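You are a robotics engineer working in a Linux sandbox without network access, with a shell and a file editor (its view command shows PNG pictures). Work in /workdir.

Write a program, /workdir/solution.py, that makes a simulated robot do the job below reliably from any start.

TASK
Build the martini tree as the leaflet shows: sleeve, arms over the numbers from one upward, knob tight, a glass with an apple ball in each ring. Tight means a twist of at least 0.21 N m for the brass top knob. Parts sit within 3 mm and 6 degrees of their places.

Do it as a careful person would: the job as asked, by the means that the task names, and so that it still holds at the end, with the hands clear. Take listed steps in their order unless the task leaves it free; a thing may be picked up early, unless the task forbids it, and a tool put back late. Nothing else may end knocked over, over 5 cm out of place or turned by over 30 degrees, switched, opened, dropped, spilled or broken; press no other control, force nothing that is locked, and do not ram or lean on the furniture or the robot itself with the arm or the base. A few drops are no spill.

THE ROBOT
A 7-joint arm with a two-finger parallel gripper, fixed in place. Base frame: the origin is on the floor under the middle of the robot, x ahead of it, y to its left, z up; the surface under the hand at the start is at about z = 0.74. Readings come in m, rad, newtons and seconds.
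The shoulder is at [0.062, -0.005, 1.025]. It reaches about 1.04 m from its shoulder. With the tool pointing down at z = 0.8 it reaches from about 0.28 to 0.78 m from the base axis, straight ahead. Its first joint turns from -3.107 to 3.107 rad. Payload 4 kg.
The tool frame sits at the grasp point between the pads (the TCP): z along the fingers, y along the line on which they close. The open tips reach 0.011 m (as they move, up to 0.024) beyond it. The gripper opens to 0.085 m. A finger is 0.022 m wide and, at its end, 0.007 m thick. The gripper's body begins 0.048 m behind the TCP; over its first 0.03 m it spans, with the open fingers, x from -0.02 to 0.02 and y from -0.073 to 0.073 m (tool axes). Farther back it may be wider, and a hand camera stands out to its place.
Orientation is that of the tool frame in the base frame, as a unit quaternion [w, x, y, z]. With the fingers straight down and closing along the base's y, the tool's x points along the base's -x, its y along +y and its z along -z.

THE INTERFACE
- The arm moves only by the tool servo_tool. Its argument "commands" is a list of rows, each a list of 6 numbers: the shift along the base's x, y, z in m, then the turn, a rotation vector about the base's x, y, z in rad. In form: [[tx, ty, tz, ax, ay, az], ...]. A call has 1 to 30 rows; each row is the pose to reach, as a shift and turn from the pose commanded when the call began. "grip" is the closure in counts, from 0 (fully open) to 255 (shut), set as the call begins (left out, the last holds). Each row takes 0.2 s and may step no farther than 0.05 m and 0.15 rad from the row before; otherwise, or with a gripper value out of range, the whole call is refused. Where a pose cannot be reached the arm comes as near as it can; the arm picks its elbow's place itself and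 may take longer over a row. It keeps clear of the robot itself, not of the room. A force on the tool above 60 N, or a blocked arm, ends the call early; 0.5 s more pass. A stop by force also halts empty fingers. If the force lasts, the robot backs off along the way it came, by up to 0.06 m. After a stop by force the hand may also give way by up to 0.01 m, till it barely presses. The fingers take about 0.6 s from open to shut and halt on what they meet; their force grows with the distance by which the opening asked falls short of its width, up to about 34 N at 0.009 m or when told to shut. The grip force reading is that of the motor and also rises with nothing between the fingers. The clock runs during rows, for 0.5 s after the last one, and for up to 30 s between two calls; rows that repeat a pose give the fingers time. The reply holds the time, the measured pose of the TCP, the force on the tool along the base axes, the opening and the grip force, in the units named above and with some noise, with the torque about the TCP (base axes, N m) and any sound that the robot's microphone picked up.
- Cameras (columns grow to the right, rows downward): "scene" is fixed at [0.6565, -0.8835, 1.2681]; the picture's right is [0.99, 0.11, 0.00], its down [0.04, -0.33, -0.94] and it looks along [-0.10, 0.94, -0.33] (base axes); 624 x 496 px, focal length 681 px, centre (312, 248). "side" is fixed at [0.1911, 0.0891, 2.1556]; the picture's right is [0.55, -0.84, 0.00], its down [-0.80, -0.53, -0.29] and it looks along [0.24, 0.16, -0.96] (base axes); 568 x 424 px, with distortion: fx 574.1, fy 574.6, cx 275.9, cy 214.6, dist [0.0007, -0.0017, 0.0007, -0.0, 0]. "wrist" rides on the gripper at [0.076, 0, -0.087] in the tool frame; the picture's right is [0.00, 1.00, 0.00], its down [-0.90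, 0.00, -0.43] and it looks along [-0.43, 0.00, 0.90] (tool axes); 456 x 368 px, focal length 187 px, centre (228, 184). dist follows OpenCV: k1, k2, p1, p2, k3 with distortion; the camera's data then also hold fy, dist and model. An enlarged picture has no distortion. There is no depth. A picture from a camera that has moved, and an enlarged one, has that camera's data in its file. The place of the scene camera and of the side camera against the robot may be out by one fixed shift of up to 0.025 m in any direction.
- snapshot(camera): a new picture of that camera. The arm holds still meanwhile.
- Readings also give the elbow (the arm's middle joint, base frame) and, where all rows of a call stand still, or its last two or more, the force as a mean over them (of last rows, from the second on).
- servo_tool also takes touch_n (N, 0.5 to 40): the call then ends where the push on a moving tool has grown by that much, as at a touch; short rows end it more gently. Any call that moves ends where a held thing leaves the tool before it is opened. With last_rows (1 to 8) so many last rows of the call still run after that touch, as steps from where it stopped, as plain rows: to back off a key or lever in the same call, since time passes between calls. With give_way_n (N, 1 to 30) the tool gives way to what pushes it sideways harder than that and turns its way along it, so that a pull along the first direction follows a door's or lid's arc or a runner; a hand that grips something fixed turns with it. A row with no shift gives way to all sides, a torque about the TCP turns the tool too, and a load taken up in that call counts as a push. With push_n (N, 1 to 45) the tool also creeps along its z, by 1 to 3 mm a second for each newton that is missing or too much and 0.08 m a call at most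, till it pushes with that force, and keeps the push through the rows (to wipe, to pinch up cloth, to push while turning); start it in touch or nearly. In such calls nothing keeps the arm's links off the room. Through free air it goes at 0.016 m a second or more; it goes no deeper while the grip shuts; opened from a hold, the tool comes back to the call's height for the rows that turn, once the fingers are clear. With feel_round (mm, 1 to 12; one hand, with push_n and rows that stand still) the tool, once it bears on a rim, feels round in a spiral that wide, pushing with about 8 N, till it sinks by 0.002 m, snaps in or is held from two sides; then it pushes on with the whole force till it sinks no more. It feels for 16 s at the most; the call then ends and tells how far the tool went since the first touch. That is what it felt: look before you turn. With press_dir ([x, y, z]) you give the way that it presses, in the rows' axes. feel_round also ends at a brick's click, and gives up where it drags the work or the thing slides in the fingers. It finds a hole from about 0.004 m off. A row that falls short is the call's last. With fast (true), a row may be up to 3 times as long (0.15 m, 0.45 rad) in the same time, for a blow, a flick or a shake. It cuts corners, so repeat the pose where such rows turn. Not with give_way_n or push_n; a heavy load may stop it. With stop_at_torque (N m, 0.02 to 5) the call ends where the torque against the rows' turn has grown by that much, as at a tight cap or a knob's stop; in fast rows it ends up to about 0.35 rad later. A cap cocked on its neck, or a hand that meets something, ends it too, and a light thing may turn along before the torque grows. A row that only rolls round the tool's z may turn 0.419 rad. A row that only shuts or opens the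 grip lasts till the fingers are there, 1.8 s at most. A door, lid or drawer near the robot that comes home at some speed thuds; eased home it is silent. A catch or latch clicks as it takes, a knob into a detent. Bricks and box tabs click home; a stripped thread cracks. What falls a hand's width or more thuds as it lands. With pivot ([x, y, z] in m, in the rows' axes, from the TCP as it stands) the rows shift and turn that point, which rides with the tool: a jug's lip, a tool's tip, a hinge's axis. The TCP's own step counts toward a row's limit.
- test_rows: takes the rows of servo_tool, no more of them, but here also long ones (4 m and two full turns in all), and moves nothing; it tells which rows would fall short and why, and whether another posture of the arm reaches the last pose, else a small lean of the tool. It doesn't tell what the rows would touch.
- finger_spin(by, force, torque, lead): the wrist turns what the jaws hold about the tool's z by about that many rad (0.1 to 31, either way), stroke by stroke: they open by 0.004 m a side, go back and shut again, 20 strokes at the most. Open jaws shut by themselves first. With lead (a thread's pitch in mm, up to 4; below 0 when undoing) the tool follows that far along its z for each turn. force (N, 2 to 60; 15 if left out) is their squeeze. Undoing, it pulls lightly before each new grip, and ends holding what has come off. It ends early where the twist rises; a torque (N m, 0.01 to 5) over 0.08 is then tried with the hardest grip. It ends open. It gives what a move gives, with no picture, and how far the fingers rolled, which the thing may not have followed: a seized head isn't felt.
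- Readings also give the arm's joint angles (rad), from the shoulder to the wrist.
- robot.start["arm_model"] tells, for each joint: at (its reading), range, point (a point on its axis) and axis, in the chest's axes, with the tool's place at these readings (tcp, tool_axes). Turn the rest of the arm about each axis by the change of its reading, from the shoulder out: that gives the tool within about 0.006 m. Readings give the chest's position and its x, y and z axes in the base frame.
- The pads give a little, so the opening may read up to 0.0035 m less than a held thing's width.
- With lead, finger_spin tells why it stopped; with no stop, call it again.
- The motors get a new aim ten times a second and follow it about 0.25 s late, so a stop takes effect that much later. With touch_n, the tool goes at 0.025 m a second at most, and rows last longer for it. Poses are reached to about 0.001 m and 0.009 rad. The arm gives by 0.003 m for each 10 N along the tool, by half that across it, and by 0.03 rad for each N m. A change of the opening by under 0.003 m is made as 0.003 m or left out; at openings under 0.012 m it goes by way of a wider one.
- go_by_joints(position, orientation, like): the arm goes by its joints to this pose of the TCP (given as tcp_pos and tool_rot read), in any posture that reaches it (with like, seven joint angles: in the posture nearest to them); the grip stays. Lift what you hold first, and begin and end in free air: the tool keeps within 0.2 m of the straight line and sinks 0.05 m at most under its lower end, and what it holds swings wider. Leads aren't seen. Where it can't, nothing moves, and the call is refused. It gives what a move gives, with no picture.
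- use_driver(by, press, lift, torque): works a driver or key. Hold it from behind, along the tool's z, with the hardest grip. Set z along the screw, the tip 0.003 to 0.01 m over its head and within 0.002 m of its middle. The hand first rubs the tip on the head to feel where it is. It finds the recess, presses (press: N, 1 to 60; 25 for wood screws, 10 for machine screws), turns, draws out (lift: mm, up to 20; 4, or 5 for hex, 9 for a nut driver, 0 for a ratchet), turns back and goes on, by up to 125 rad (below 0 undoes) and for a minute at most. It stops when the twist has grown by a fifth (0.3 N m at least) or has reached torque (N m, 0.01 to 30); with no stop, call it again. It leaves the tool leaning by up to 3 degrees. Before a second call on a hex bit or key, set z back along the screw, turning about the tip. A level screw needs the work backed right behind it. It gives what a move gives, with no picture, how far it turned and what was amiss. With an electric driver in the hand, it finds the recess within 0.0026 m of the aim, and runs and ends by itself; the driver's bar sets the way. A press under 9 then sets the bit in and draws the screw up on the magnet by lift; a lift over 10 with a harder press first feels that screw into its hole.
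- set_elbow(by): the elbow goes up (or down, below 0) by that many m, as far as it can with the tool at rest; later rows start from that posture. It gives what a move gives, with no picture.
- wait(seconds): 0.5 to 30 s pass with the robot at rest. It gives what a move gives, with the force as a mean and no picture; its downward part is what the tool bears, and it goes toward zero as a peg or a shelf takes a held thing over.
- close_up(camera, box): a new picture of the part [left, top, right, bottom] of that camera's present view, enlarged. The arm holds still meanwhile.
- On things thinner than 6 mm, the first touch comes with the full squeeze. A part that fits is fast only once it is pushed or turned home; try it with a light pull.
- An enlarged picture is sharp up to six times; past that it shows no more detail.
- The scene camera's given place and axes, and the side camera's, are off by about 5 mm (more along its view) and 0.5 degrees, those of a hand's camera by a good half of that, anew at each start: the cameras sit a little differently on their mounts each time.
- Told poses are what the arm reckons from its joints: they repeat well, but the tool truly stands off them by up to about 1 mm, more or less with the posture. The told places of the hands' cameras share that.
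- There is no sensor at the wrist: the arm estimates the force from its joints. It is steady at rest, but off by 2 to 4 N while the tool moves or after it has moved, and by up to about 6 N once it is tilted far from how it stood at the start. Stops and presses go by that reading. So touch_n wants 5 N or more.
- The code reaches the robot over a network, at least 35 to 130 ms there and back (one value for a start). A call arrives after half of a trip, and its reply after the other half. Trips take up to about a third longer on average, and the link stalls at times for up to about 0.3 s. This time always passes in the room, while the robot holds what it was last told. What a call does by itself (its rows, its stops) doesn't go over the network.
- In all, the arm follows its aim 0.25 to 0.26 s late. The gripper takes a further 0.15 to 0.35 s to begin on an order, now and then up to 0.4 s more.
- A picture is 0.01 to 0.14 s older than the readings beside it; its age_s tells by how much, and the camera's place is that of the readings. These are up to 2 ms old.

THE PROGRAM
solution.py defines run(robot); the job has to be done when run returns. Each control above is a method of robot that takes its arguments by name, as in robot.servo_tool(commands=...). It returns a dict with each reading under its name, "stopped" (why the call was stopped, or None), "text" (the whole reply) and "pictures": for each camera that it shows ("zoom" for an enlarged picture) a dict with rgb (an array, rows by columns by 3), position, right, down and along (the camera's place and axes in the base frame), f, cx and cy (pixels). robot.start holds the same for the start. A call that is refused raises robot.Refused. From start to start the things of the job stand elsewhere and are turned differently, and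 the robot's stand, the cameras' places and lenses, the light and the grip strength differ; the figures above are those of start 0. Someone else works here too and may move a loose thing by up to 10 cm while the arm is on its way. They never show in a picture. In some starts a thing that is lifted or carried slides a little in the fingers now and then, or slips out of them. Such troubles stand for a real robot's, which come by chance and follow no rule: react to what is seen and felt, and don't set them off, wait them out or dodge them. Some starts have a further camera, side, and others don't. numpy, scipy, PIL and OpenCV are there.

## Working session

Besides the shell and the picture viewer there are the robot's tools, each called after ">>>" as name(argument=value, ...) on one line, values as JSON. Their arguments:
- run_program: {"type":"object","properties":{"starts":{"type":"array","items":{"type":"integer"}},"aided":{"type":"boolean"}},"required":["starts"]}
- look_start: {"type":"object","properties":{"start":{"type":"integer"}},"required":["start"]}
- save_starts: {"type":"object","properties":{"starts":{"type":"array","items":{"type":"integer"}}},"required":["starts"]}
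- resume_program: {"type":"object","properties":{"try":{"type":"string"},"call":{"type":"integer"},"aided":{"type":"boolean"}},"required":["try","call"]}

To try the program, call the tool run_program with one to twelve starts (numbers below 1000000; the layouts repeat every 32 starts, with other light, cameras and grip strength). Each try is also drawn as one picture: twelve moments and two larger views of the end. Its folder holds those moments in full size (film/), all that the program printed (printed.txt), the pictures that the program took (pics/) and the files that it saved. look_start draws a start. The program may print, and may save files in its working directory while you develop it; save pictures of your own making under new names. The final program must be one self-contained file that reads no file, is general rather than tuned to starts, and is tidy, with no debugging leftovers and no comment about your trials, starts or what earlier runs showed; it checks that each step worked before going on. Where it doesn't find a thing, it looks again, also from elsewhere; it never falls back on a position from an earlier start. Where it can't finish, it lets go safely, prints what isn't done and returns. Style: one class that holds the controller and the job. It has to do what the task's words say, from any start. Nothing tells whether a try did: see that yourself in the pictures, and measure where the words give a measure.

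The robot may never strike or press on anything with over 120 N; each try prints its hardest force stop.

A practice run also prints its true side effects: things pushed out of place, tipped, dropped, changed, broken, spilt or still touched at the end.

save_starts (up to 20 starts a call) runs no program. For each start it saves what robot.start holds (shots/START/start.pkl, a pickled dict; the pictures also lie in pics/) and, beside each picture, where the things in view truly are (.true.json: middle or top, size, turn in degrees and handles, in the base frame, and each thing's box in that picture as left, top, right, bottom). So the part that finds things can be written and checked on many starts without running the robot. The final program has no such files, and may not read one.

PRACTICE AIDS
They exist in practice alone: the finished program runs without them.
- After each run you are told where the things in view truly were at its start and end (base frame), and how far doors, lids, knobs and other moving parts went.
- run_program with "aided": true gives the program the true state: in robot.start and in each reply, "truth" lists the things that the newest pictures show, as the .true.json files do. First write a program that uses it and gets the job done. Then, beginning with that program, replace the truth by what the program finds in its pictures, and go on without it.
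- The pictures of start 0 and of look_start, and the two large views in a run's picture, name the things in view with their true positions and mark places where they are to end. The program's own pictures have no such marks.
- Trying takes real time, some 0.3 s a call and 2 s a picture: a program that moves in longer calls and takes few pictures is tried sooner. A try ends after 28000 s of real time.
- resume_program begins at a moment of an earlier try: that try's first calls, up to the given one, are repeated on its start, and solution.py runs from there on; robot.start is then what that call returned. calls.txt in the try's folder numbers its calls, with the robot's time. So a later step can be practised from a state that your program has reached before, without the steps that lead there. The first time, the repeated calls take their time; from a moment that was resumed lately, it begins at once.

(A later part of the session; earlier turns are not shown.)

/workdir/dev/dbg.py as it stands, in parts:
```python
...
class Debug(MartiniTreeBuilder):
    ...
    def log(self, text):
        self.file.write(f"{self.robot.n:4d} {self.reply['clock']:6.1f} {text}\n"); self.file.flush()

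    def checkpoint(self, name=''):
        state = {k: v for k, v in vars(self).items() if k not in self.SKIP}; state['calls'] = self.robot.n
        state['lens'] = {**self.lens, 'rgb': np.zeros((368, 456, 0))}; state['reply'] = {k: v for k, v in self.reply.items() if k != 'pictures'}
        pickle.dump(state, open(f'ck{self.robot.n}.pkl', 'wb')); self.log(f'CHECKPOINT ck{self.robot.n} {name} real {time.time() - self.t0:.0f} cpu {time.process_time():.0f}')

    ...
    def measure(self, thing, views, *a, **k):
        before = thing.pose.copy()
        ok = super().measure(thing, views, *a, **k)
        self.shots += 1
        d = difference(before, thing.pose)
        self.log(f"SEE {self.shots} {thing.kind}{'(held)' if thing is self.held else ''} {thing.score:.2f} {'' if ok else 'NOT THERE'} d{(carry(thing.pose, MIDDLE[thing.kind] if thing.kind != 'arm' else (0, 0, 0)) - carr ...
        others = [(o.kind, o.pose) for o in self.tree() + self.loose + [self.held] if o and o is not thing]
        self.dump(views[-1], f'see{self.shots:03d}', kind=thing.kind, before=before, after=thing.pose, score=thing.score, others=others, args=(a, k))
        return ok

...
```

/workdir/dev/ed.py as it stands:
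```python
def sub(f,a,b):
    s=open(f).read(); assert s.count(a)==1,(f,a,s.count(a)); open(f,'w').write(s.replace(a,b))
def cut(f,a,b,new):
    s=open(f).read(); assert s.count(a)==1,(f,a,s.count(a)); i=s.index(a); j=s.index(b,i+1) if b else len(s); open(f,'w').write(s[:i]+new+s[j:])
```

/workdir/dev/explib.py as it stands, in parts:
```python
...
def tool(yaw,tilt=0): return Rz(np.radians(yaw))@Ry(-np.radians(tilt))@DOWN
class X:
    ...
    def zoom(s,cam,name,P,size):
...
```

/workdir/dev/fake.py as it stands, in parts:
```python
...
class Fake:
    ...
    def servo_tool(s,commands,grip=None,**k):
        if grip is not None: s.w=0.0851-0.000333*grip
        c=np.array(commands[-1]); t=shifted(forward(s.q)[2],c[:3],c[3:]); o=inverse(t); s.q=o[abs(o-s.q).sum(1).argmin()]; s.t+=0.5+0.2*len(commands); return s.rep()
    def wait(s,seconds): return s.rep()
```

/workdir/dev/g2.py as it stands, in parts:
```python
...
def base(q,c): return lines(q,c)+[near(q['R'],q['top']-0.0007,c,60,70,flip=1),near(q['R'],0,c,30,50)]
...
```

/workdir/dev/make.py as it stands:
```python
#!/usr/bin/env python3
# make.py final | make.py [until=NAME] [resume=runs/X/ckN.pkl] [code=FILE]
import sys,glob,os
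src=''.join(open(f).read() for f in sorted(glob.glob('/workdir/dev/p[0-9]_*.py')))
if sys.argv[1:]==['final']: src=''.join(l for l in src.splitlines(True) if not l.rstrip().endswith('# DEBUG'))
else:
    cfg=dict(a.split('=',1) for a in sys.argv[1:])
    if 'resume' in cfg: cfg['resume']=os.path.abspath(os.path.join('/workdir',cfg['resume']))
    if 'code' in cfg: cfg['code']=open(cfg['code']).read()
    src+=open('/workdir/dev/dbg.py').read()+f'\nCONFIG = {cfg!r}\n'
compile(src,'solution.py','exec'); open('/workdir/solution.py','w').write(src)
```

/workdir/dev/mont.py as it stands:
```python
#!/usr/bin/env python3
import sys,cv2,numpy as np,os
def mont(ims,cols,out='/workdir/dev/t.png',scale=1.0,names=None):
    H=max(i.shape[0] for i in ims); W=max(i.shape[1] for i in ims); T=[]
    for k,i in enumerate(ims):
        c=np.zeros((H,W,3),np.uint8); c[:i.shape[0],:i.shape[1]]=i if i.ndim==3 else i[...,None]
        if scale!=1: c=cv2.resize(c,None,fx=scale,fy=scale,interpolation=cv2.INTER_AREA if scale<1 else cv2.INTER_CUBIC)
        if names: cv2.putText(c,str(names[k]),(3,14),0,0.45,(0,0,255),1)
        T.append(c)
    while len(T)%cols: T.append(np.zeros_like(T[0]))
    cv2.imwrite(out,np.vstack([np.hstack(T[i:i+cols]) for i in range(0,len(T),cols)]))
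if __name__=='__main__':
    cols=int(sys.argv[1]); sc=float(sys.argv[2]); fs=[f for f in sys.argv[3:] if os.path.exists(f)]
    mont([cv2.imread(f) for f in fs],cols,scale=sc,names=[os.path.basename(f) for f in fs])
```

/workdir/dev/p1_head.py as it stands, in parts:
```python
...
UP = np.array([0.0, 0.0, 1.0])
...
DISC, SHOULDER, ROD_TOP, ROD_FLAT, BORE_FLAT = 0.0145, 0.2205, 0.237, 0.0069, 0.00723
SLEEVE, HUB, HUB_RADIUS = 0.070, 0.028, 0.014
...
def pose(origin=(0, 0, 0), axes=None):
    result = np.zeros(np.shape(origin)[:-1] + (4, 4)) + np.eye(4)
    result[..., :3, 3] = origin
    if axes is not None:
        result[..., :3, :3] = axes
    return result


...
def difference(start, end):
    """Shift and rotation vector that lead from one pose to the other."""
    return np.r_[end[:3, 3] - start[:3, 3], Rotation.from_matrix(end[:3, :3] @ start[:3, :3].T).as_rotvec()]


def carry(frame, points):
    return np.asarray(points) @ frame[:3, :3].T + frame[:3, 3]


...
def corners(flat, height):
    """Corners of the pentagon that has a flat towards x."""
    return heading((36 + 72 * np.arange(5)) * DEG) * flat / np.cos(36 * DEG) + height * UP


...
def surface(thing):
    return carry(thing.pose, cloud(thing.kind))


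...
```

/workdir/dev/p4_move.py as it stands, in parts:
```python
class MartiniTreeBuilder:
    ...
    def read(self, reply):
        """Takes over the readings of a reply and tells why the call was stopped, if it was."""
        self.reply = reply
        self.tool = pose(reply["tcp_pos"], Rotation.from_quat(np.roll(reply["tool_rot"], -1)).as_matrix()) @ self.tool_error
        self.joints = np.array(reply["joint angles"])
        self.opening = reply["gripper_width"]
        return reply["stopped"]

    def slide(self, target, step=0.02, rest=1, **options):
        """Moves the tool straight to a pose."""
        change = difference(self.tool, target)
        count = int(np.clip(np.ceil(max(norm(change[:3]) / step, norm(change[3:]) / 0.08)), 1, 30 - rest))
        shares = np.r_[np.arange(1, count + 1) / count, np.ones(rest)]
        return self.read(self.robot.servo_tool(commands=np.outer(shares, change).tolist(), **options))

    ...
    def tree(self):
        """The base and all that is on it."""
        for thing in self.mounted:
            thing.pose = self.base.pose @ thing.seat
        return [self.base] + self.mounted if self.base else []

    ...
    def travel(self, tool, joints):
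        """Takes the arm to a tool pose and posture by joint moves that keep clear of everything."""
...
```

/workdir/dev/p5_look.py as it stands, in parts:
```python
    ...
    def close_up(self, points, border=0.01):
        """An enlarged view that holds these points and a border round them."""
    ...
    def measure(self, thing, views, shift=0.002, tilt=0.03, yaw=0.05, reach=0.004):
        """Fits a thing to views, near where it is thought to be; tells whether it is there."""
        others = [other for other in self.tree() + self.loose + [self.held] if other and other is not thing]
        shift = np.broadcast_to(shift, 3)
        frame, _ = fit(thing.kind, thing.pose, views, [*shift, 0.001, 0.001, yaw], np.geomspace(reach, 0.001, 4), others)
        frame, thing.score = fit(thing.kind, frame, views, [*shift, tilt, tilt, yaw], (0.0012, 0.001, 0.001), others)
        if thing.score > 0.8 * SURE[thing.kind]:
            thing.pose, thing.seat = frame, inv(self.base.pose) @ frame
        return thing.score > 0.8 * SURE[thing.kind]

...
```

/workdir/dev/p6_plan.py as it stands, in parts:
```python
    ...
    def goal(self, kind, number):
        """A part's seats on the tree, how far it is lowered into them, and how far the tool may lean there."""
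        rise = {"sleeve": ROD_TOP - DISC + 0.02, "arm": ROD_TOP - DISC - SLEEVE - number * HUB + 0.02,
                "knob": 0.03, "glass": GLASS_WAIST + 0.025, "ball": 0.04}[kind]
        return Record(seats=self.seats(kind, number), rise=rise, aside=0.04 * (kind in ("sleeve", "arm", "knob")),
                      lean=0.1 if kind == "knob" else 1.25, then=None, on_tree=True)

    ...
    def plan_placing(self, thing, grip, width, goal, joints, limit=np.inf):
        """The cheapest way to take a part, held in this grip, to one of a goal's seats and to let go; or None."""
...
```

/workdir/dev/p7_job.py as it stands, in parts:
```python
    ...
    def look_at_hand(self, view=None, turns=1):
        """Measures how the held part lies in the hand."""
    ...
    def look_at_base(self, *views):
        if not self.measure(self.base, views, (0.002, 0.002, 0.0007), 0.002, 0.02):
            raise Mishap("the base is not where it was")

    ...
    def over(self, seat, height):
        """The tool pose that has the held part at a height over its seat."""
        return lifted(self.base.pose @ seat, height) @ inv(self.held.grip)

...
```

```bash
cd /workdir; grep -v "go_by_joints\|WATCH" runs/013_start20/log.txt | cut -c1-170 | head -26; python dev/see.py 013 3 4 5 11 12 13
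```

```text
  86   90.7 STEP sleeve 1
  86   90.7 PICK sleeve at [129.7 639.7 781.7] cost 0.3 lean 48 
  91   97.8   servo_tool [0. 0. 0. 0. 0. 0.] {'grip': 138} -> p[139.6 637.2 890.3] F[ 1.3  0.8 -1.2] T[ 3. 26. 10.] w39.5/0
  92   99.5 SEE 1 arm 0.88  d[-0.3  0.4  0.2] r[ 0.2  0.1 -0.1] at[ 50.2 632.4 746.9] tilt 0.1
  94   99.5 SEE 2 sleeve 0.92  d[-0.1  0.2  1.1] r[-0.1  0.   0.6] at[129.6 639.9 747.7] tilt 0.1
  95   99.5   servo_tool [  0.1  -0.2 -54.1   0.1  -3.3  -0.9] {'touch_n': 8} -> p[140.  636.5 835.8] F[1.9 1.6 0.1] T[ 0. 31. 23.] w39.5/0
  97  102.8 SEE 3 sleeve 0.87  d[-0.2 -0.1  0.2] r[0. 0. 0.] at[129.4 639.8 747.9] tilt 0.0
  98  102.8   servo_tool [ -0.5   0.4 -24.4  -2.8   4.9  -1.3] {'touch_n': 8} -> p[140.  637.4 811.8] F[-0.1  2.6  0.8] T[ -8. -21.  19.] w39.5/0
  99  104.7   servo_tool [-0.5 -0.5 -0.4  2.4 -4.7 -1.8] {} -> p[138.7 636.9 811.3] F[0.4 2.6 0.1] T[-4.  6. 21.] w39.5/0
 100  105.9   servo_tool [ 0.8 -0.   0.1 -1.2  2.9 -2.1] {} -> p[139.6 637.1 811.5] F[0.3 1.8 0.3] T[-19.  -3.  10.] w39.5/0
 101  107.0   servo_tool [-0.1 -0.2 -0.1  0.3  3.7  6.2] {} -> p[140.  635.9 811.3] F[0.3 1.4 0.3] T[-11.  -2.   6.] w39.5/0
 102  108.2   servo_tool [-0.5  1.   0.1  2.4 -4.7 -1.8] {} -> p[139.2 636.9 811.5] F[0.5 1.7 0.7] T[ -7. -11.  11.] w39.5/0
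 103  109.3   servo_tool [0. 0. 0. 0. 0. 0.] {'grip': 255} -> p[139.3 637.  811.6] F[0.8 2.  0.6] T[-4. -5.  9.] w27.6/25
 104  110.7   servo_tool [-0.  -0.1 80.   0.   0.   0. ] {} -> p[139.4 637.1 891.7] F[ 0.7  2.2 -2. ] T[ 8. 22. 25.] w27.6/25
 105  112.8 SEE 4 sleeve(held) 0.91  d[-0.7 -1.5  0.3] r[0.7 0.2 1.2] at[128.8 638.6 828.3] tilt 0.6
 105  112.8 SEE 5 sleeve(held) 0.91  d[-0.7 -1.5  0.3] r[  0.7   0.2 -10.8] at[128.8 638.6 828.3] tilt 0.6
 105  112.8 SEE 6 sleeve(held) 0.76  d[-0.6 -1.6  0.4] r[  0.7   0.2 -11.7] at[128.9 638.6 828.4] tilt 0.6
 105  112.8 SEE 7 sleeve(held) 0.68  d[-0.6 -1.6  0.4] r[0.7 0.2 2.8] at[128.8 638.6 828.4] tilt 0.6
 105  112.8 SEE 8 sleeve(held) 0.91  d[-0.6 -1.5  0.5] r[ 0.6  0.  24.1] at[128.9 638.7 828.5] tilt 0.6
 105  112.8 SEE 9 sleeve(held) 0.91  d[-0.7 -1.5  0.3] r[ 0.7  0.1 13.2] at[128.8 638.6 828.3] tilt 0.6
 105  112.8 CHECKPOINT ck105 picked real 14 cpu 2
 112  118.6 SEE 10 base 0.08 NOT THERE d[0. 0. 0.] r[0. 0. 0.] at[319.2 491.6 739. ] tilt 0.0
 112  118.6 MISHAP the base is not where it was
 113  118.6   servo_tool [ 0.   0.  62.2  0.   0.   0. ] {} -> p[ 354.6  455.8 1121.5] F[ 0.8  1.5 -0.7] T[ 5. -1. 10.] w27.6/25
 130  151.9 BASE score 0.90 numbers 0.88 [ 72. 144. 216. 288.   0.]
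 136  162.5 SEE 11 base 0.06 NOT THERE d[0. 0. 0.] r[0. 0. 0.] at[318.9 491.9 739.7] tilt 0.0Traceback (most recent call last):
  File "/workdir/dev/see.py", line 17, in <module>
    mont([overlay(v,scale=sc,label=f'{n} {v.kind} {v.score:.2f}') for n in ns for v in [seen(run,n)]],cols)
                                                                                        ~~~~^^^^^^^
  File "/workdir/dev/see.py", line 6, in seen
    d=pickle.load(open(glob.glob(f'/workdir/runs/{run}*/'+(f'see{int(n):03d}' if str(n).isdigit() else n)+'.pkl')[0],'rb')); d['image']=cv2.imdecode(d['image'],1).astype(np.float32); v=Record(**d); v.edges,v.noise=edge_field(v.image); v.planes=None
                       ~~~~~~~~~~~~~~~~~~~~~~~~~~~~~~~~~~~~~~~~~~~~~~~~~~~~~~~~~~~~~~~~~~~~~~~~~~~~~~~~~~~~~~~~~~^^^
IndexError: list index out of range
```

View /workdir/dev/t.png

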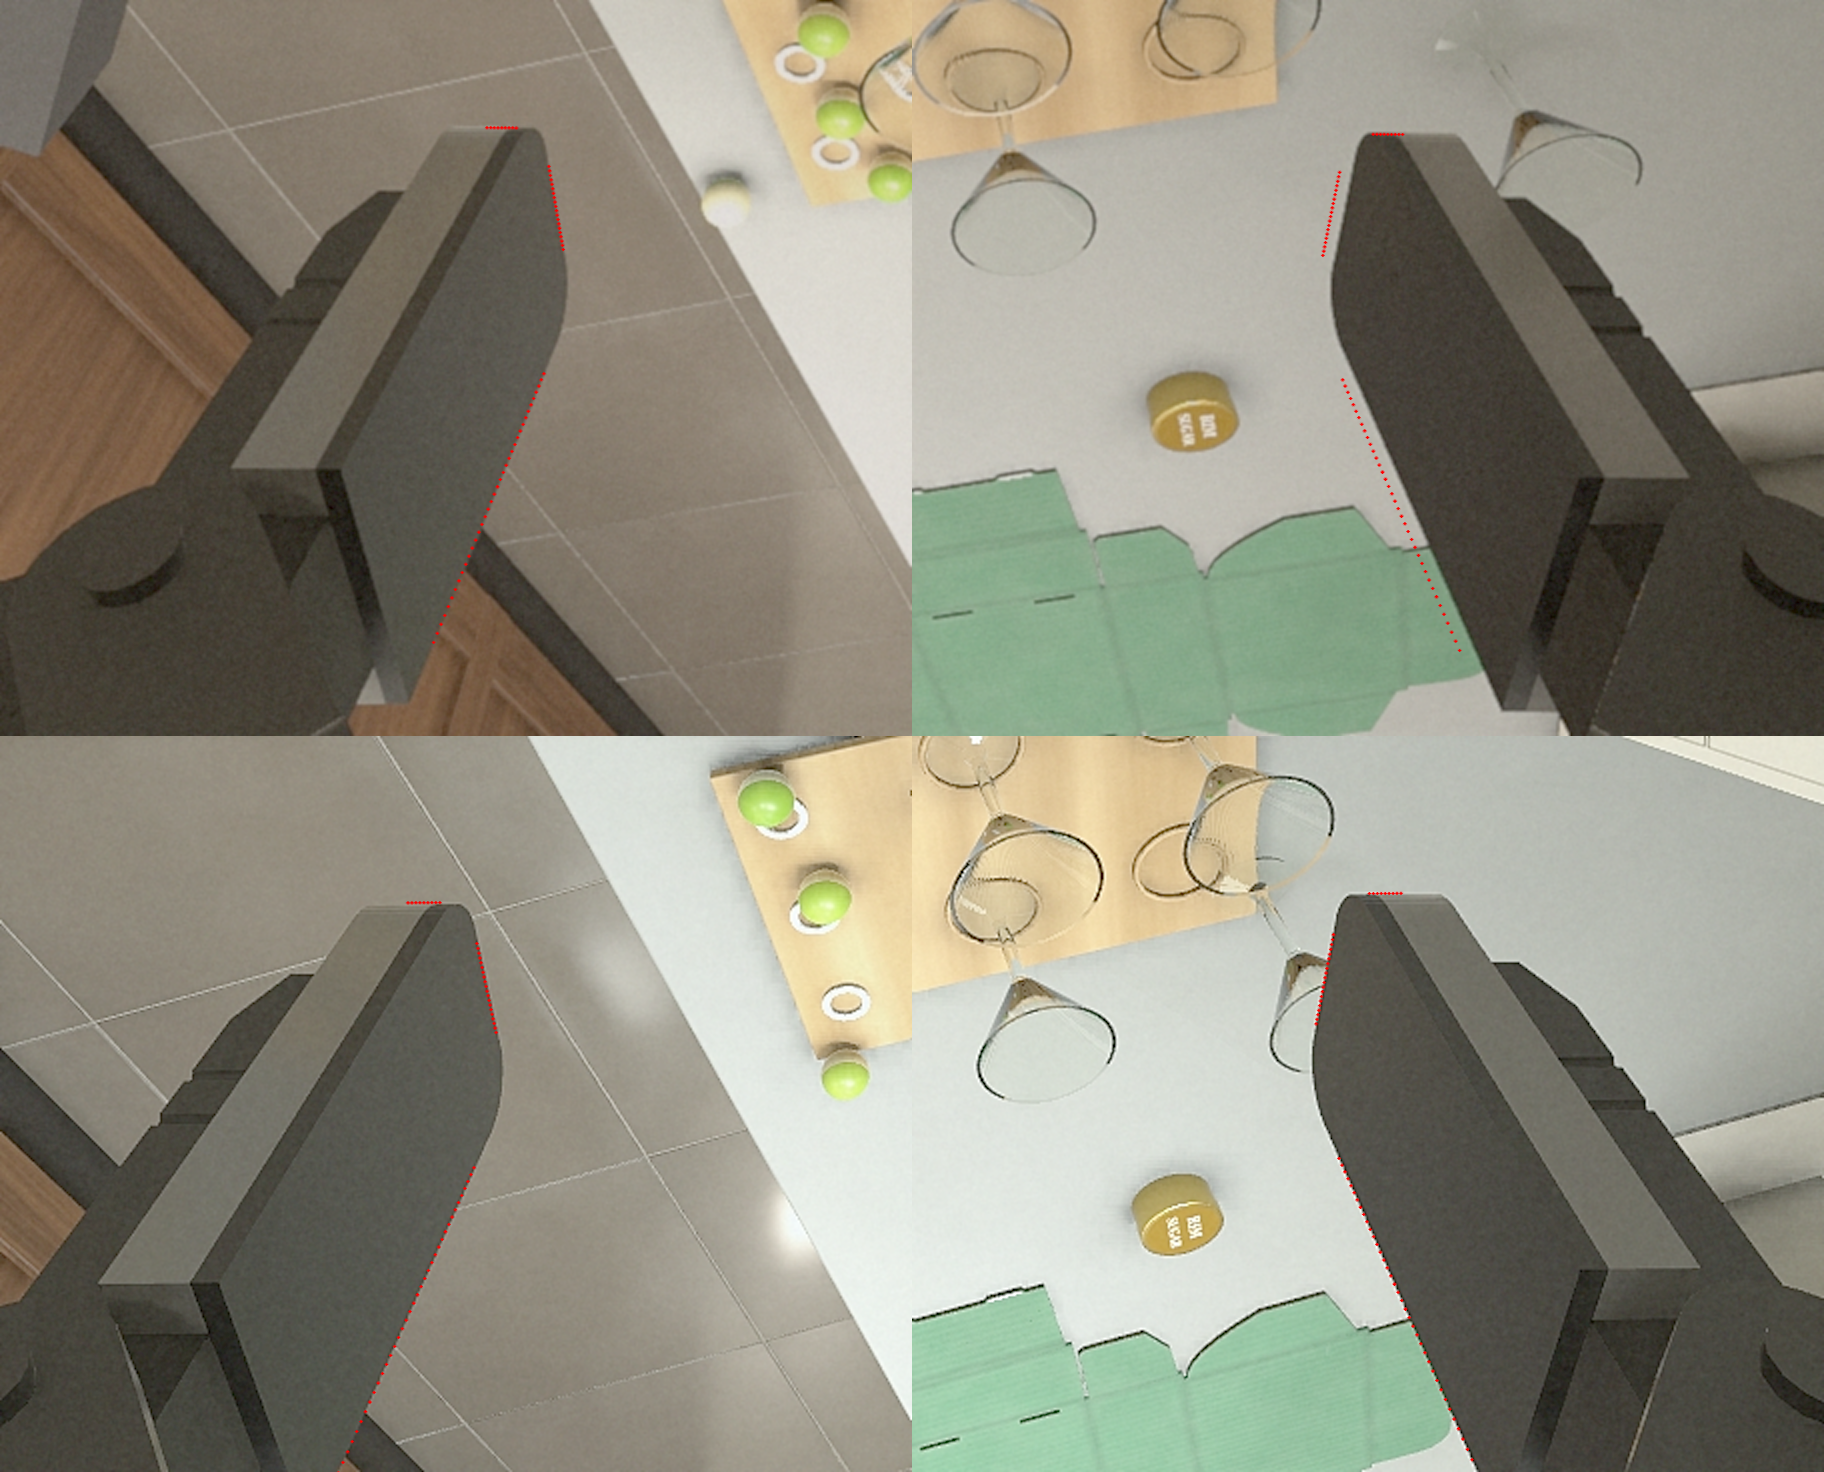

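```bash
cd /workdir; rm dev/t.png; python dev/see.py 013 3 4 10 && python - <<'E'
import sys,glob,cv2; sys.path.insert(0,'/workdir/dev')
from mont import mont
a=cv2.imread('/workdir/dev/t.png'); fs=sorted(glob.glob('/workdir/runs/013_start20/pics/*zoom.png')); print([f[-12:-9] for f in fs])
mont([a[:,:a.shape[1]//3],a[:,a.shape[1]//3:2*a.shape[1]//3],a[:,2*a.shape[1]//3:],cv2.resize(cv2.imread(fs[4]),None,fx=1.35,fy=1.35)],2)
E
```

```text
['099', '106', '108', '111', '120', '127', '128', '134', '135', '136', '137', '141', '146', '150', '156', '157', '163', '164', '165', '166', '169', '174', '178', '183', '184']
```

View /workdir/dev/t.png

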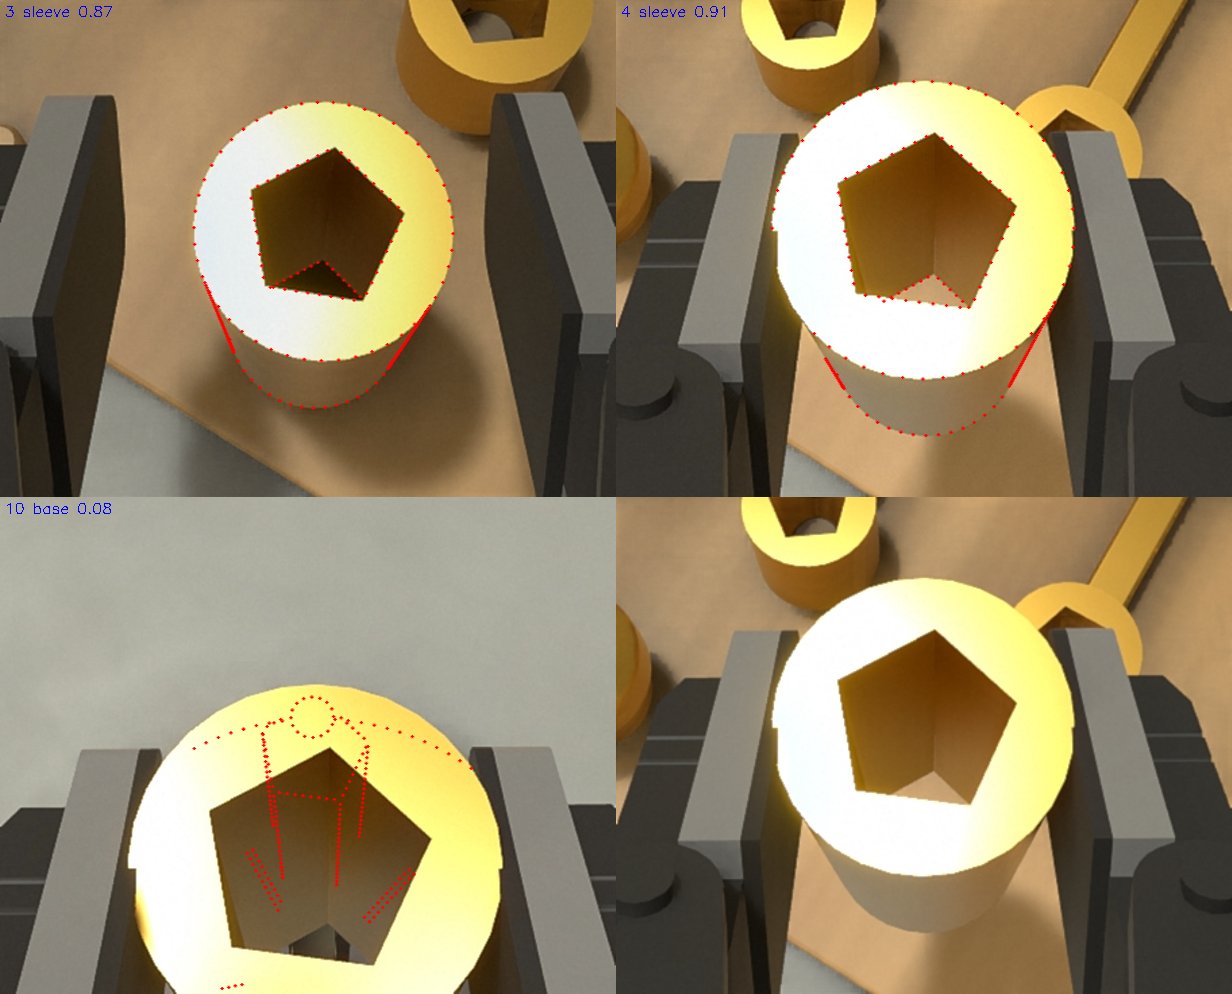

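```bash
cd /workdir/dev; python - <<'E'
from ed import *
sub('p6_plan.py','aside=0.04 *','aside=0.08 *')
sub('p5_look.py','''        others = [other for other in self.tree() + self.loose + [self.held] if other and other is not thing]
''','''        others = [other for other in self.tree() + self.loose if other is not thing]
        if self.held and self.held is not thing:
            others.append(Record(kind=self.held.kind, pose=self.tool @ self.held.grip))
''')
sub('dbg.py',"[(o.kind, o.pose) for o in self.tree() + self.loose + [self.held] if o and o is not thing]","[(o.kind, o.pose if o is not self.held else self.tool @ o.grip) for o in self.tree() + self.loose + [self.held] if o and o is not thing]")
E
cat > x1.py <<'E'
held=b.held
plan=b.plan_placing(held,held.grip,held.width,b.goal('sleeve',0),b.joints)
b.travel(plan.path[0],plan.joints[0])
b.checkpoint('look')
b.look_at_base(b.close_up(surface(b.base)))
b.look_at_base(b.close_up(carry(b.base.pose, corners(0.012, SHOULDER))))
b.look_at_hand()
b.slide(b.over(plan.seat,plan.goal.rise+0.06))
np.set_printoptions(precision=2)
def row(c,n=2):
    global cmd
    cmd=cmd+np.array(c)/1000
    b.read(b.robot._r.servo_tool(commands=[(np.array(c)/1000).tolist()]*n)); b.robot.n+=1
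    b.log(f'cmd {cmd*1000} err {(difference(T0,b.tool)-cmd)*1000} dq {(b.joints-q0)*1000}')
T0=b.tool; q0=b.joints; cmd=np.zeros(6)
for i in range(2): row([0]*6)
for s in (1,-1):
  for i in range(6): row([0.25*s,0.25*s,0,0,0,0])
for s in (1,-1):
  for i in range(6): row([0.25*s,-0.25*s,0,0,0,0])
for i in range(10): row([0,0,-3,0,0,0])
for i in range(4): row([0,0,3,0,0,0])
for i in range(4): row([0,0,-3,0,0,0])
E
python make.py resume=runs/013_start20/ck105.pkl code=x1.py
```

```text
(no output)
```

>>> resume_program(try="013_start20", call=105)

```text
start 20: the program ran to its end; ended at 163 s after 54 calls; force stops 0; side effects: mt sleeve is still touched; picture: runs/014_start20/film.png
truly, at the start (base frame, m): martini tree base middle [0.319, 0.493, 0.858], turned 180.0 degrees; long brass sleeve middle [0.13, 0.641, 0.783], turned -94.0 degrees; brass tree arm middle [-0.026, 0.621, 0.762], turned 136.0 degrees; tasting glass middle [0.515, 0.436, 0.79], turned -47.0 degrees; apple ball middle [0.369, 0.259, 0.759], turned 49.0 degrees; brass tree arm middle [0.017, 0.666, 0.762], turned 136.0 degrees; tasting glass middle [0.453, 0.378, 0.79], turned -47.0 degrees; apple ball middle [0.452, 0.218, 0.759], turned 146.0 degrees; brass tree arm middle [0.059, 0.711, 0.762], turned 136.0 degrees; tasting glass middle [0.391, 0.32, 0.79], turned -47.0 degrees; apple ball middle [0.406, 0.173, 0.759], turned 143.0 degrees; brass tree arm middle [0.102, 0.756, 0.762], turned 136.0 degrees; tasting glass middle [0.67, 0.413, 0.763], turned 40.0 degrees; apple ball middle [0.424, 0.292, 0.759], turned 156.0 degrees; brass tree arm middle [0.183, 0.872, 0.759], turned 67.0 degrees; tasting glass middle [0.514, 0.313, 0.79], turned -47.0 degrees
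truly, at the end (base frame, m): martini tree base middle [0.319, 0.493, 0.858], turned 180.0 degrees; long brass sleeve middle [0.32, 0.493, 1.062], turned -127.0 degrees; brass tree arm middle [-0.026, 0.621, 0.762], turned 136.0 degrees; tasting glass middle [0.515, 0.436, 0.79], turned -47.0 degrees; apple ball middle [0.369, 0.259, 0.759], turned 49.0 degrees; brass tree arm middle [0.017, 0.666, 0.762], turned 136.0 degrees; tasting glass middle [0.453, 0.378, 0.79], turned -47.0 degrees; apple ball middle [0.452, 0.218, 0.759], turned 146.0 degrees; brass tree arm middle [0.059, 0.711, 0.762], turned 136.0 degrees; tasting glass middle [0.391, 0.32, 0.79], turned -47.0 degrees; apple ball middle [0.406, 0.173, 0.759], turned 143.0 degrees; brass tree arm middle [0.102, 0.756, 0.762], turned 136.0 degrees; tasting glass middle [0.67, 0.413, 0.763], turned 40.0 degrees; apple ball middle [0.424, 0.292, 0.759], turned 156.0 degrees; brass tree arm middle [0.183, 0.872, 0.759], turned 67.0 degrees; tasting glass middle [0.514, 0.313, 0.79], turned -47.0 degrees
real 45 cpu 1 calls 159
```

```bash
cd /workdir; grep -v "go_by_joints\|WATCH" runs/014_start20/log.txt | cut -c1-190; rm dev/t.png; python dev/see.py 014 10 11
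```

```text
 111  119.3 CHECKPOINT ck111 look real 7 cpu 1
 112  119.3 SEE 10 base 0.73  d[-0.3  0.5  0.4] r[-0.1 -0.1  0.4] at[319.  492.1 739.4] tilt 0.1
 113  119.3 SEE 11 base 0.78  d[ 0.2 -0.1  0.3] r[-0.  -0.  -0.5] at[319.2 492.  739.7] tilt 0.2
 114  119.3 SEE 12 sleeve(held) 0.89  d[ 0.6 -0.7  0.2] r[-0.1  0.  -0.1] at[374.4 432.8 995.8] tilt 0.1
 115  119.3   servo_tool [-55.4  59.3  60.9  -2.6  -1.1  -5.8] {} -> p[ 325.9  485.6 1120.7] F[ 0.3 -0.1 -2.4] T[29.  3. -6.] w27.6/25
 116  122.7 cmd [0. 0. 0. 0. 0. 0.] err [ 0.3  -0.1  -0.4  -1.68  0.73  0.74] dq [-1.  0.  2.  0.  0.  0.  0.]
 117  123.6 cmd [0. 0. 0. 0. 0. 0.] err [ 0.3 -0.1 -0.3  0.   0.   0. ] dq [-1.  0.  2.  0.  0.  0.  0.]
 118  124.5 cmd [0.25 0.25 0.   0.   0.   0.  ] err [ 0.05 -0.35 -0.3   0.    0.    0.  ] dq [-1.  0.  2.  0.  0.  0.  0.]
 119  125.5 cmd [0.5 0.5 0.  0.  0.  0. ] err [ 0.6  -0.1  -0.8  -1.68  0.73  0.74] dq [-1.  2.  2. -4.  0.  2.  0.]
 120  126.5 cmd [0.75 0.75 0.   0.   0.   0.  ] err [ 0.35 -0.35 -0.5   0.    0.    0.  ] dq [-1.  2.  2. -4.  0.  2.  0.]
 121  127.4 cmd [1. 1. 0. 0. 0. 0.] err [ 0.1 -0.6 -0.6  0.   0.   0. ] dq [-1.  2.  2. -4.  0.  2.  0.]
 122  128.3 cmd [1.25 1.25 0.   0.   0.   0.  ] err [-0.15 -0.85 -0.6   0.    0.    0.  ] dq [-1.  2.  2. -4.  0.  2.  0.]
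 123  129.3 cmd [1.5 1.5 0.  0.  0.  0. ] err [ 0.3  -0.5  -0.2  -1.47 -1.36 -1.99] dq [-1.  3.  0. -9.  0.  2. -4.]
 124  130.2 cmd [1.25 1.25 0.   0.   0.   0.  ] err [ 0.45 -0.25 -0.1   0.    0.    0.  ] dq [ 0.  3.  0. -9.  0.  2. -4.]
 125  131.2 cmd [1. 1. 0. 0. 0. 0.] err [ 0.7  0.  -0.2  0.   0.   0. ] dq [ 0.  3.  0. -9.  0.  2. -4.]
 126  132.1 cmd [0.75 0.75 0.   0.   0.   0.  ] err [ 0.95  0.25 -0.2   0.    0.    0.  ] dq [ 0.  3.  0. -9.  0.  2. -4.]
 127  133.1 cmd [0.5 0.5 0.  0.  0.  0. ] err [ 0.1  0.4 -0.5  0.   0.   0. ] dq [ 0.  2.  0. -4.  0.  0. -2.]
 128  134.0 cmd [0.25 0.25 0.   0.   0.   0.  ] err [ 0.55 -0.25 -0.1   0.    0.    0.  ] dq [-1.  0.  0. -4.  0.  2. -2.]
 129  135.0 cmd [0. 0. 0. 0. 0. 0.] err [ 0.8  0.  -0.2  0.   0.   0. ] dq [-1.  0.  0. -2.  0.  2. -2.]
 130  136.0 cmd [ 0.25 -0.25  0.    0.    0.    0.  ] err [ 0.55  0.25 -0.2   0.    0.    0.  ] dq [-1.  0.  0. -2.  0.  2. -2.]
 131  136.9 cmd [ 0.5 -0.5  0.   0.   0.   0. ] err [ 0.3  0.5 -0.2  0.   0.   0. ] dq [-1.  0.  0. -2.  0.  2. -2.]
 132  137.8 cmd [ 0.75 -0.75  0.    0.    0.    0.  ] err [-0.05  0.05 -0.5   0.    0.    0.  ] dq [-3.  0.  0.  0.  0.  2.  0.]
 133  138.8 cmd [ 1. -1.  0.  0.  0.  0.] err [-0.3  0.3 -0.6  0.   0.   0. ] dq [-3.  0.  0.  0.  0.  2.  0.]
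 134  139.7 cmd [ 1.25 -1.25  0.    0.    0.    0.  ] err [-0.55  0.55 -0.6   0.    0.    0.  ] dq [-3.  0.  0.  0.  0.  2.  0.]
 135  140.7 cmd [ 1.5 -1.5  0.   0.   0.   0. ] err [ 0.6  -0.   -1.   -2.42  1.05 -0.93] dq [-5.  2.  0. -2.  0.  3.  1.]
 136  141.6 cmd [ 1.25 -1.25  0.    0.    0.    0.  ] err [ 0.75 -0.15 -0.9  -1.68  0.73  0.74] dq [-5.  2.  0. -2.  0.  3.  1.]
 137  142.6 cmd [ 1. -1.  0.  0.  0.  0.] err [ 0.6   0.5  -0.   -1.68  0.73  0.74] dq [-3.  2.  0. -6.  0.  3. -2.]
 138  143.5 cmd [ 0.75 -0.75  0.    0.    0.    0.  ] err [-0.25  0.35 -0.3  -1.68  0.73  0.74] dq [-3.  0.  0.  0.  0.  0.  0.]
 139  144.5 cmd [ 0.5 -0.5  0.   0.   0.   0. ] err [ 0.1  -0.   -0.5  -1.68  0.73  0.74] dq [-3.  0.  0.  0.  0.  0.  0.]
 140  145.4 cmd [ 0.25 -0.25  0.    0.    0.    0.  ] err [ 0.35 -0.25 -0.5  -1.68  0.73  0.74] dq [-3.  0.  0.  0.  0.  0.  0.]
 141  146.4 cmd [0. 0. 0. 0. 0. 0.] err [ 0.6  -0.5  -0.4  -1.68  0.73  0.74] dq [-3.  0.  0.  0.  0.  0.  0.]
 142  147.3 cmd [ 0.  0. -3.  0.  0.  0.] err [ 1.   -0.   -0.4  -2.42  1.05 -0.93] dq [-3.  3. -2.  3.  0. -5.  3.]
 143  148.2 cmd [ 0.  0. -6.  0.  0.  0.] err [ 0.8   0.3  -0.8  -2.42  1.05 -0.93] dq [ -3.   5.  -2.  12.   0. -12.  10.]
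 144  149.2 cmd [ 0.  0. -9.  0.  0.  0.] err [ 0.5   0.4  -0.8  -1.68  0.73  0.74] dq [ -3.   5.  -3.  19.   2. -19.  17.]
 145  150.1 cmd [  0.   0. -12.   0.   0.   0.] err [ 0.6   0.3  -0.2  -2.42  1.05 -0.93] dq [ -3.   7.  -3.  26.   0. -24.  21.]
 146  151.1 cmd [  0.   0. -15.   0.   0.   0.] err [ 0.6   0.6  -0.5  -2.42  1.05 -0.93] dq [ -5.   8.  -5.  33.   0. -31.  28.]
 147  152.0 cmd [  0.   0. -18.   0.   0.   0.] err [ 0.4  0.2 -0.2  0.   0.   0. ] dq [ -5.   8.  -5.  40.   2. -37.  33.]
 148  153.0 cmd [  0.   0. -21.   0.   0.   0.] err [ 0.8   0.4  -0.3  -1.68  0.73  0.74] dq [ -5.  12.  -7.  45.   2. -44.  40.]
 149  153.9 cmd [  0.   0. -24.   0.   0.   0.] err [ 0.3   0.6  -0.4  -1.68  0.73  0.74] dq [ -7.  14.  -7.  54.   2. -49.  45.]
 150  154.9 cmd [  0.   0. -27.   0.   0.   0.] err [ 0.2   0.3  -0.4  -1.68  0.73  0.74] dq [ -7.  15.  -9.  62.   2. -56.  52.]
 151  155.8 cmd [  0.   0. -30.   0.   0.   0.] err [ 0.5   0.3  -0.1  -1.68  0.73  0.74] dq [ -7.  17.  -9.  68.   0. -63.  57.]
 152  156.8 cmd [  0.   0. -27.   0.   0.   0.] err [ 0.1   0.6  -0.4  -1.68  0.73  0.74] dq [ -7.  15. -10.  62.   2. -58.  52.]
 153  157.7 cmd [  0.   0. -24.   0.   0.   0.] err [ 0.1   0.5  -0.8  -1.68  0.73  0.74] dq [ -7.  14. -10.  55.   2. -52.  45.]
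 154  158.7 cmd [  0.   0. -21.   0.   0.   0.] err [ 0.4  -0.   -0.2  -1.68  0.73  0.74] dq [ -8.  10. -10.  48.   4. -45.  40.]
 155  159.6 cmd [  0.   0. -18.   0.   0.   0.] err [ 0.4   0.3  -0.1  -1.68  0.73  0.74] dq [ -8.   8. -10.  40.   4. -38.  33.]
 156  160.6 cmd [  0.   0. -21.   0.   0.   0.] err [ 0.3   0.2  -0.6  -1.68  0.73  0.74] dq [ -8.  12. -12.  48.   4. -45.  38.]
 157  161.5 cmd [  0.   0. -24.   0.   0.   0.] err [ 0.4   0.3  -0.3  -1.68  0.73  0.74] dq [ -8.  14. -12.  54.   4. -51.  43.]
 158  162.4 cmd [  0.   0. -27.   0.   0.   0.] err [ 0.3   0.3  -0.9  -1.68  0.73  0.74] dq [-10.  15. -14.  62.   4. -59.  50.]
 159  163.4 cmd [  0.   0. -30.   0.   0.   0.] err [ 0.3   0.5  -0.3  -1.47 -1.36 -1.99] dq [-10.  17. -14.  68.   4. -65.  55.]
```

View /workdir/dev/t.png

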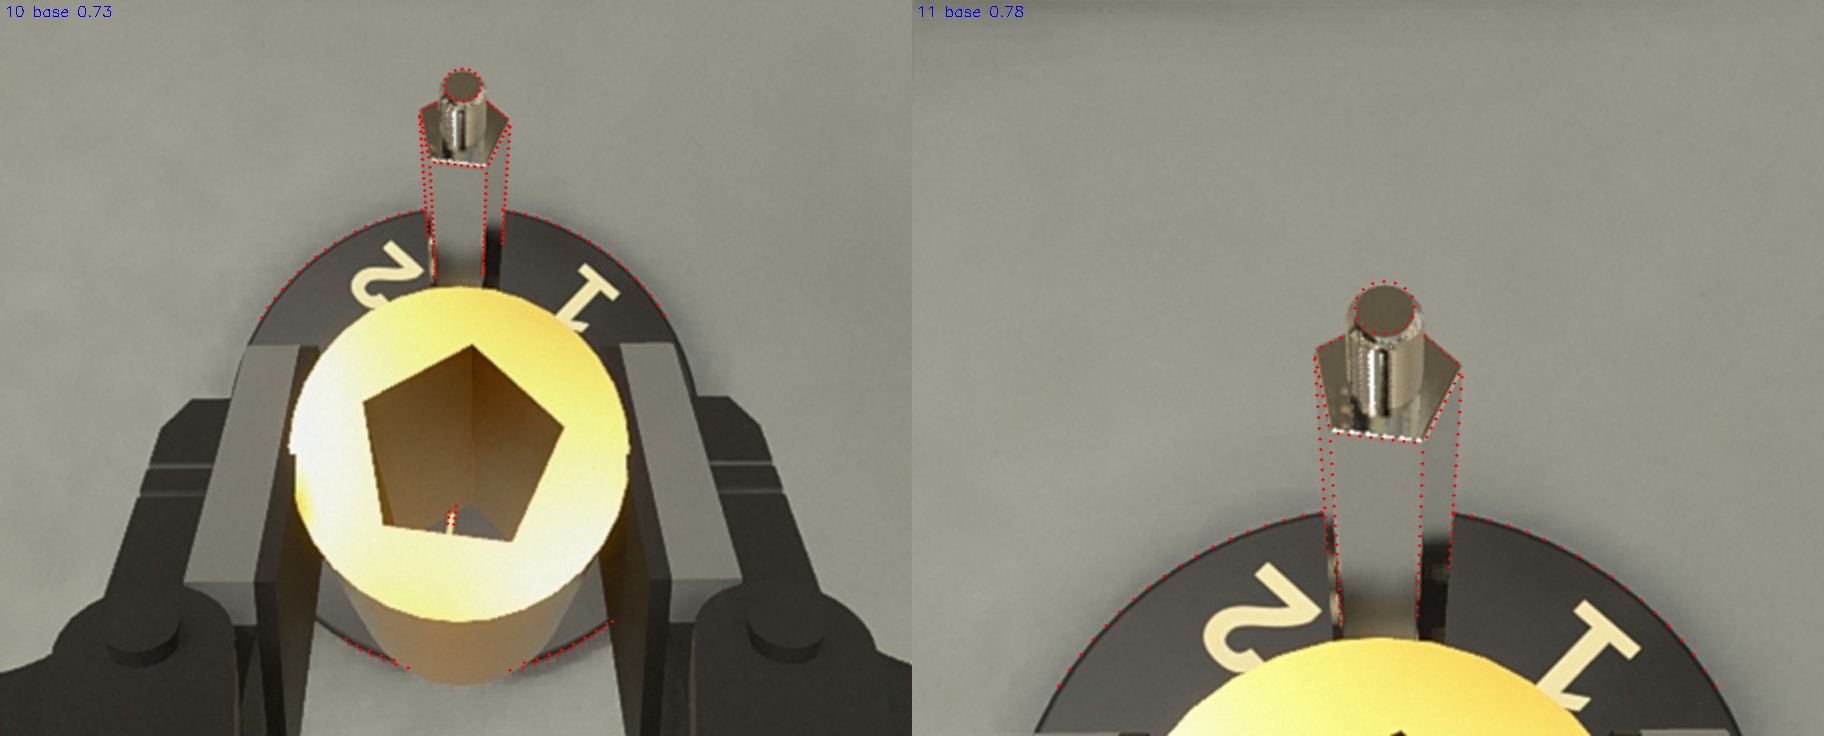

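```bash
cd /workdir/dev; cat $(ls ../runs/014_start20/pics/*zoom.json | tail -1) | tr -d '\n ' ; echo
cat > x1.py <<'E'
held=b.held
plan=b.plan_placing(held,held.grip,held.width,b.goal('sleeve',0),b.joints)
b.look_at_base(b.close_up(surface(b.base)), b.close_up(carry(b.base.pose, corners(0.012, SHOULDER))))
b.look_at_hand()
seat=plan.seat; H=SHOULDER-DISC
b.slide(b.over(seat,plan.goal.rise))
b.slide(b.over(seat,H+0.004))
np.set_printoptions(precision=2)
def where(tag):
    p=inv(b.base.pose)@b.tool@held.grip; e=carry(p,[(0,0,0),(0,0,SLEEVE)]); e=e[e[:,2].argsort()]
    b.log(f'{tag}: bottom {(e[0]-SHOULDER*UP)*1000} top {e[1,:2]*1000}')
for off in ((0,0),(0.5,0),(0,0.8),(-1.2,0),(0,-1.8)):
    s=pose([off[0]/1000,off[1]/1000,0])@seat
    b.slide(b.over(s,H+0.004)); b.look_at_hand(); where(f'above {off}')
    b.slide(b.over(s,H-0.008),step=0.002,touch_n=6); b.read(b.robot.wait(seconds=0.5)); b.log(str(b.reply['ft_force'])); where('down')
    b.slide(b.over(s,H+0.004))
E
python make.py resume=runs/014_start20/ck111.pkl code=x1.py
```

```text
{"position":[0.3902,0.4168,1.1741],"right":[0.7248,0.6889,-0.0063],"down":[0.637,-0.6736,-0.3748],"along":[-0.2624,0.2677,-0.9271],"f":916.6,"cx":240.3,"cy":29.5,"age_s":0.047}
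```

>>> resume_program(try="014_start20", call=111)

```text
start 20: the program ran to its end; ended at 149 s after 30 calls; force stops 0; side effects: mt sleeve is still touched; picture: runs/015_start20/film.png
truly, at the start (base frame, m): martini tree base middle [0.319, 0.493, 0.858], turned 180.0 degrees; long brass sleeve middle [0.13, 0.641, 0.783], turned -94.0 degrees; brass tree arm middle [-0.026, 0.621, 0.762], turned 136.0 degrees; tasting glass middle [0.515, 0.436, 0.79], turned -47.0 degrees; apple ball middle [0.369, 0.259, 0.759], turned 49.0 degrees; brass tree arm middle [0.017, 0.666, 0.762], turned 136.0 degrees; tasting glass middle [0.453, 0.378, 0.79], turned -47.0 degrees; apple ball middle [0.452, 0.218, 0.759], turned 146.0 degrees; brass tree arm middle [0.059, 0.711, 0.762], turned 136.0 degrees; tasting glass middle [0.391, 0.32, 0.79], turned -47.0 degrees; apple ball middle [0.406, 0.173, 0.759], turned 143.0 degrees; brass tree arm middle [0.102, 0.756, 0.762], turned 136.0 degrees; tasting glass middle [0.67, 0.413, 0.763], turned 40.0 degrees; apple ball middle [0.424, 0.292, 0.759], turned 156.0 degrees; brass tree arm middle [0.183, 0.872, 0.759], turned 67.0 degrees; tasting glass middle [0.514, 0.313, 0.79], turned -47.0 degrees
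truly, at the end (base frame, m): martini tree base middle [0.319, 0.493, 0.858], turned 180.0 degrees; long brass sleeve middle [0.323, 0.493, 1.0], turned -126.0 degrees; brass tree arm middle [-0.026, 0.621, 0.762], turned 136.0 degrees; tasting glass middle [0.515, 0.436, 0.79], turned -47.0 degrees; apple ball middle [0.369, 0.259, 0.759], turned 49.0 degrees; brass tree arm middle [0.017, 0.666, 0.762], turned 136.0 degrees; tasting glass middle [0.453, 0.378, 0.79], turned -47.0 degrees; apple ball middle [0.452, 0.218, 0.759], turned 146.0 degrees; brass tree arm middle [0.059, 0.711, 0.762], turned 136.0 degrees; tasting glass middle [0.391, 0.32, 0.79], turned -47.0 degrees; apple ball middle [0.406, 0.173, 0.759], turned 143.0 degrees; brass tree arm middle [0.102, 0.756, 0.762], turned 136.0 degrees; tasting glass middle [0.67, 0.413, 0.763], turned 40.0 degrees; apple ball middle [0.424, 0.292, 0.759], turned 156.0 degrees; brass tree arm middle [0.183, 0.872, 0.759], turned 67.0 degrees; tasting glass middle [0.514, 0.313, 0.79], turned -47.0 degrees
real 30 cpu 2 calls 141
```

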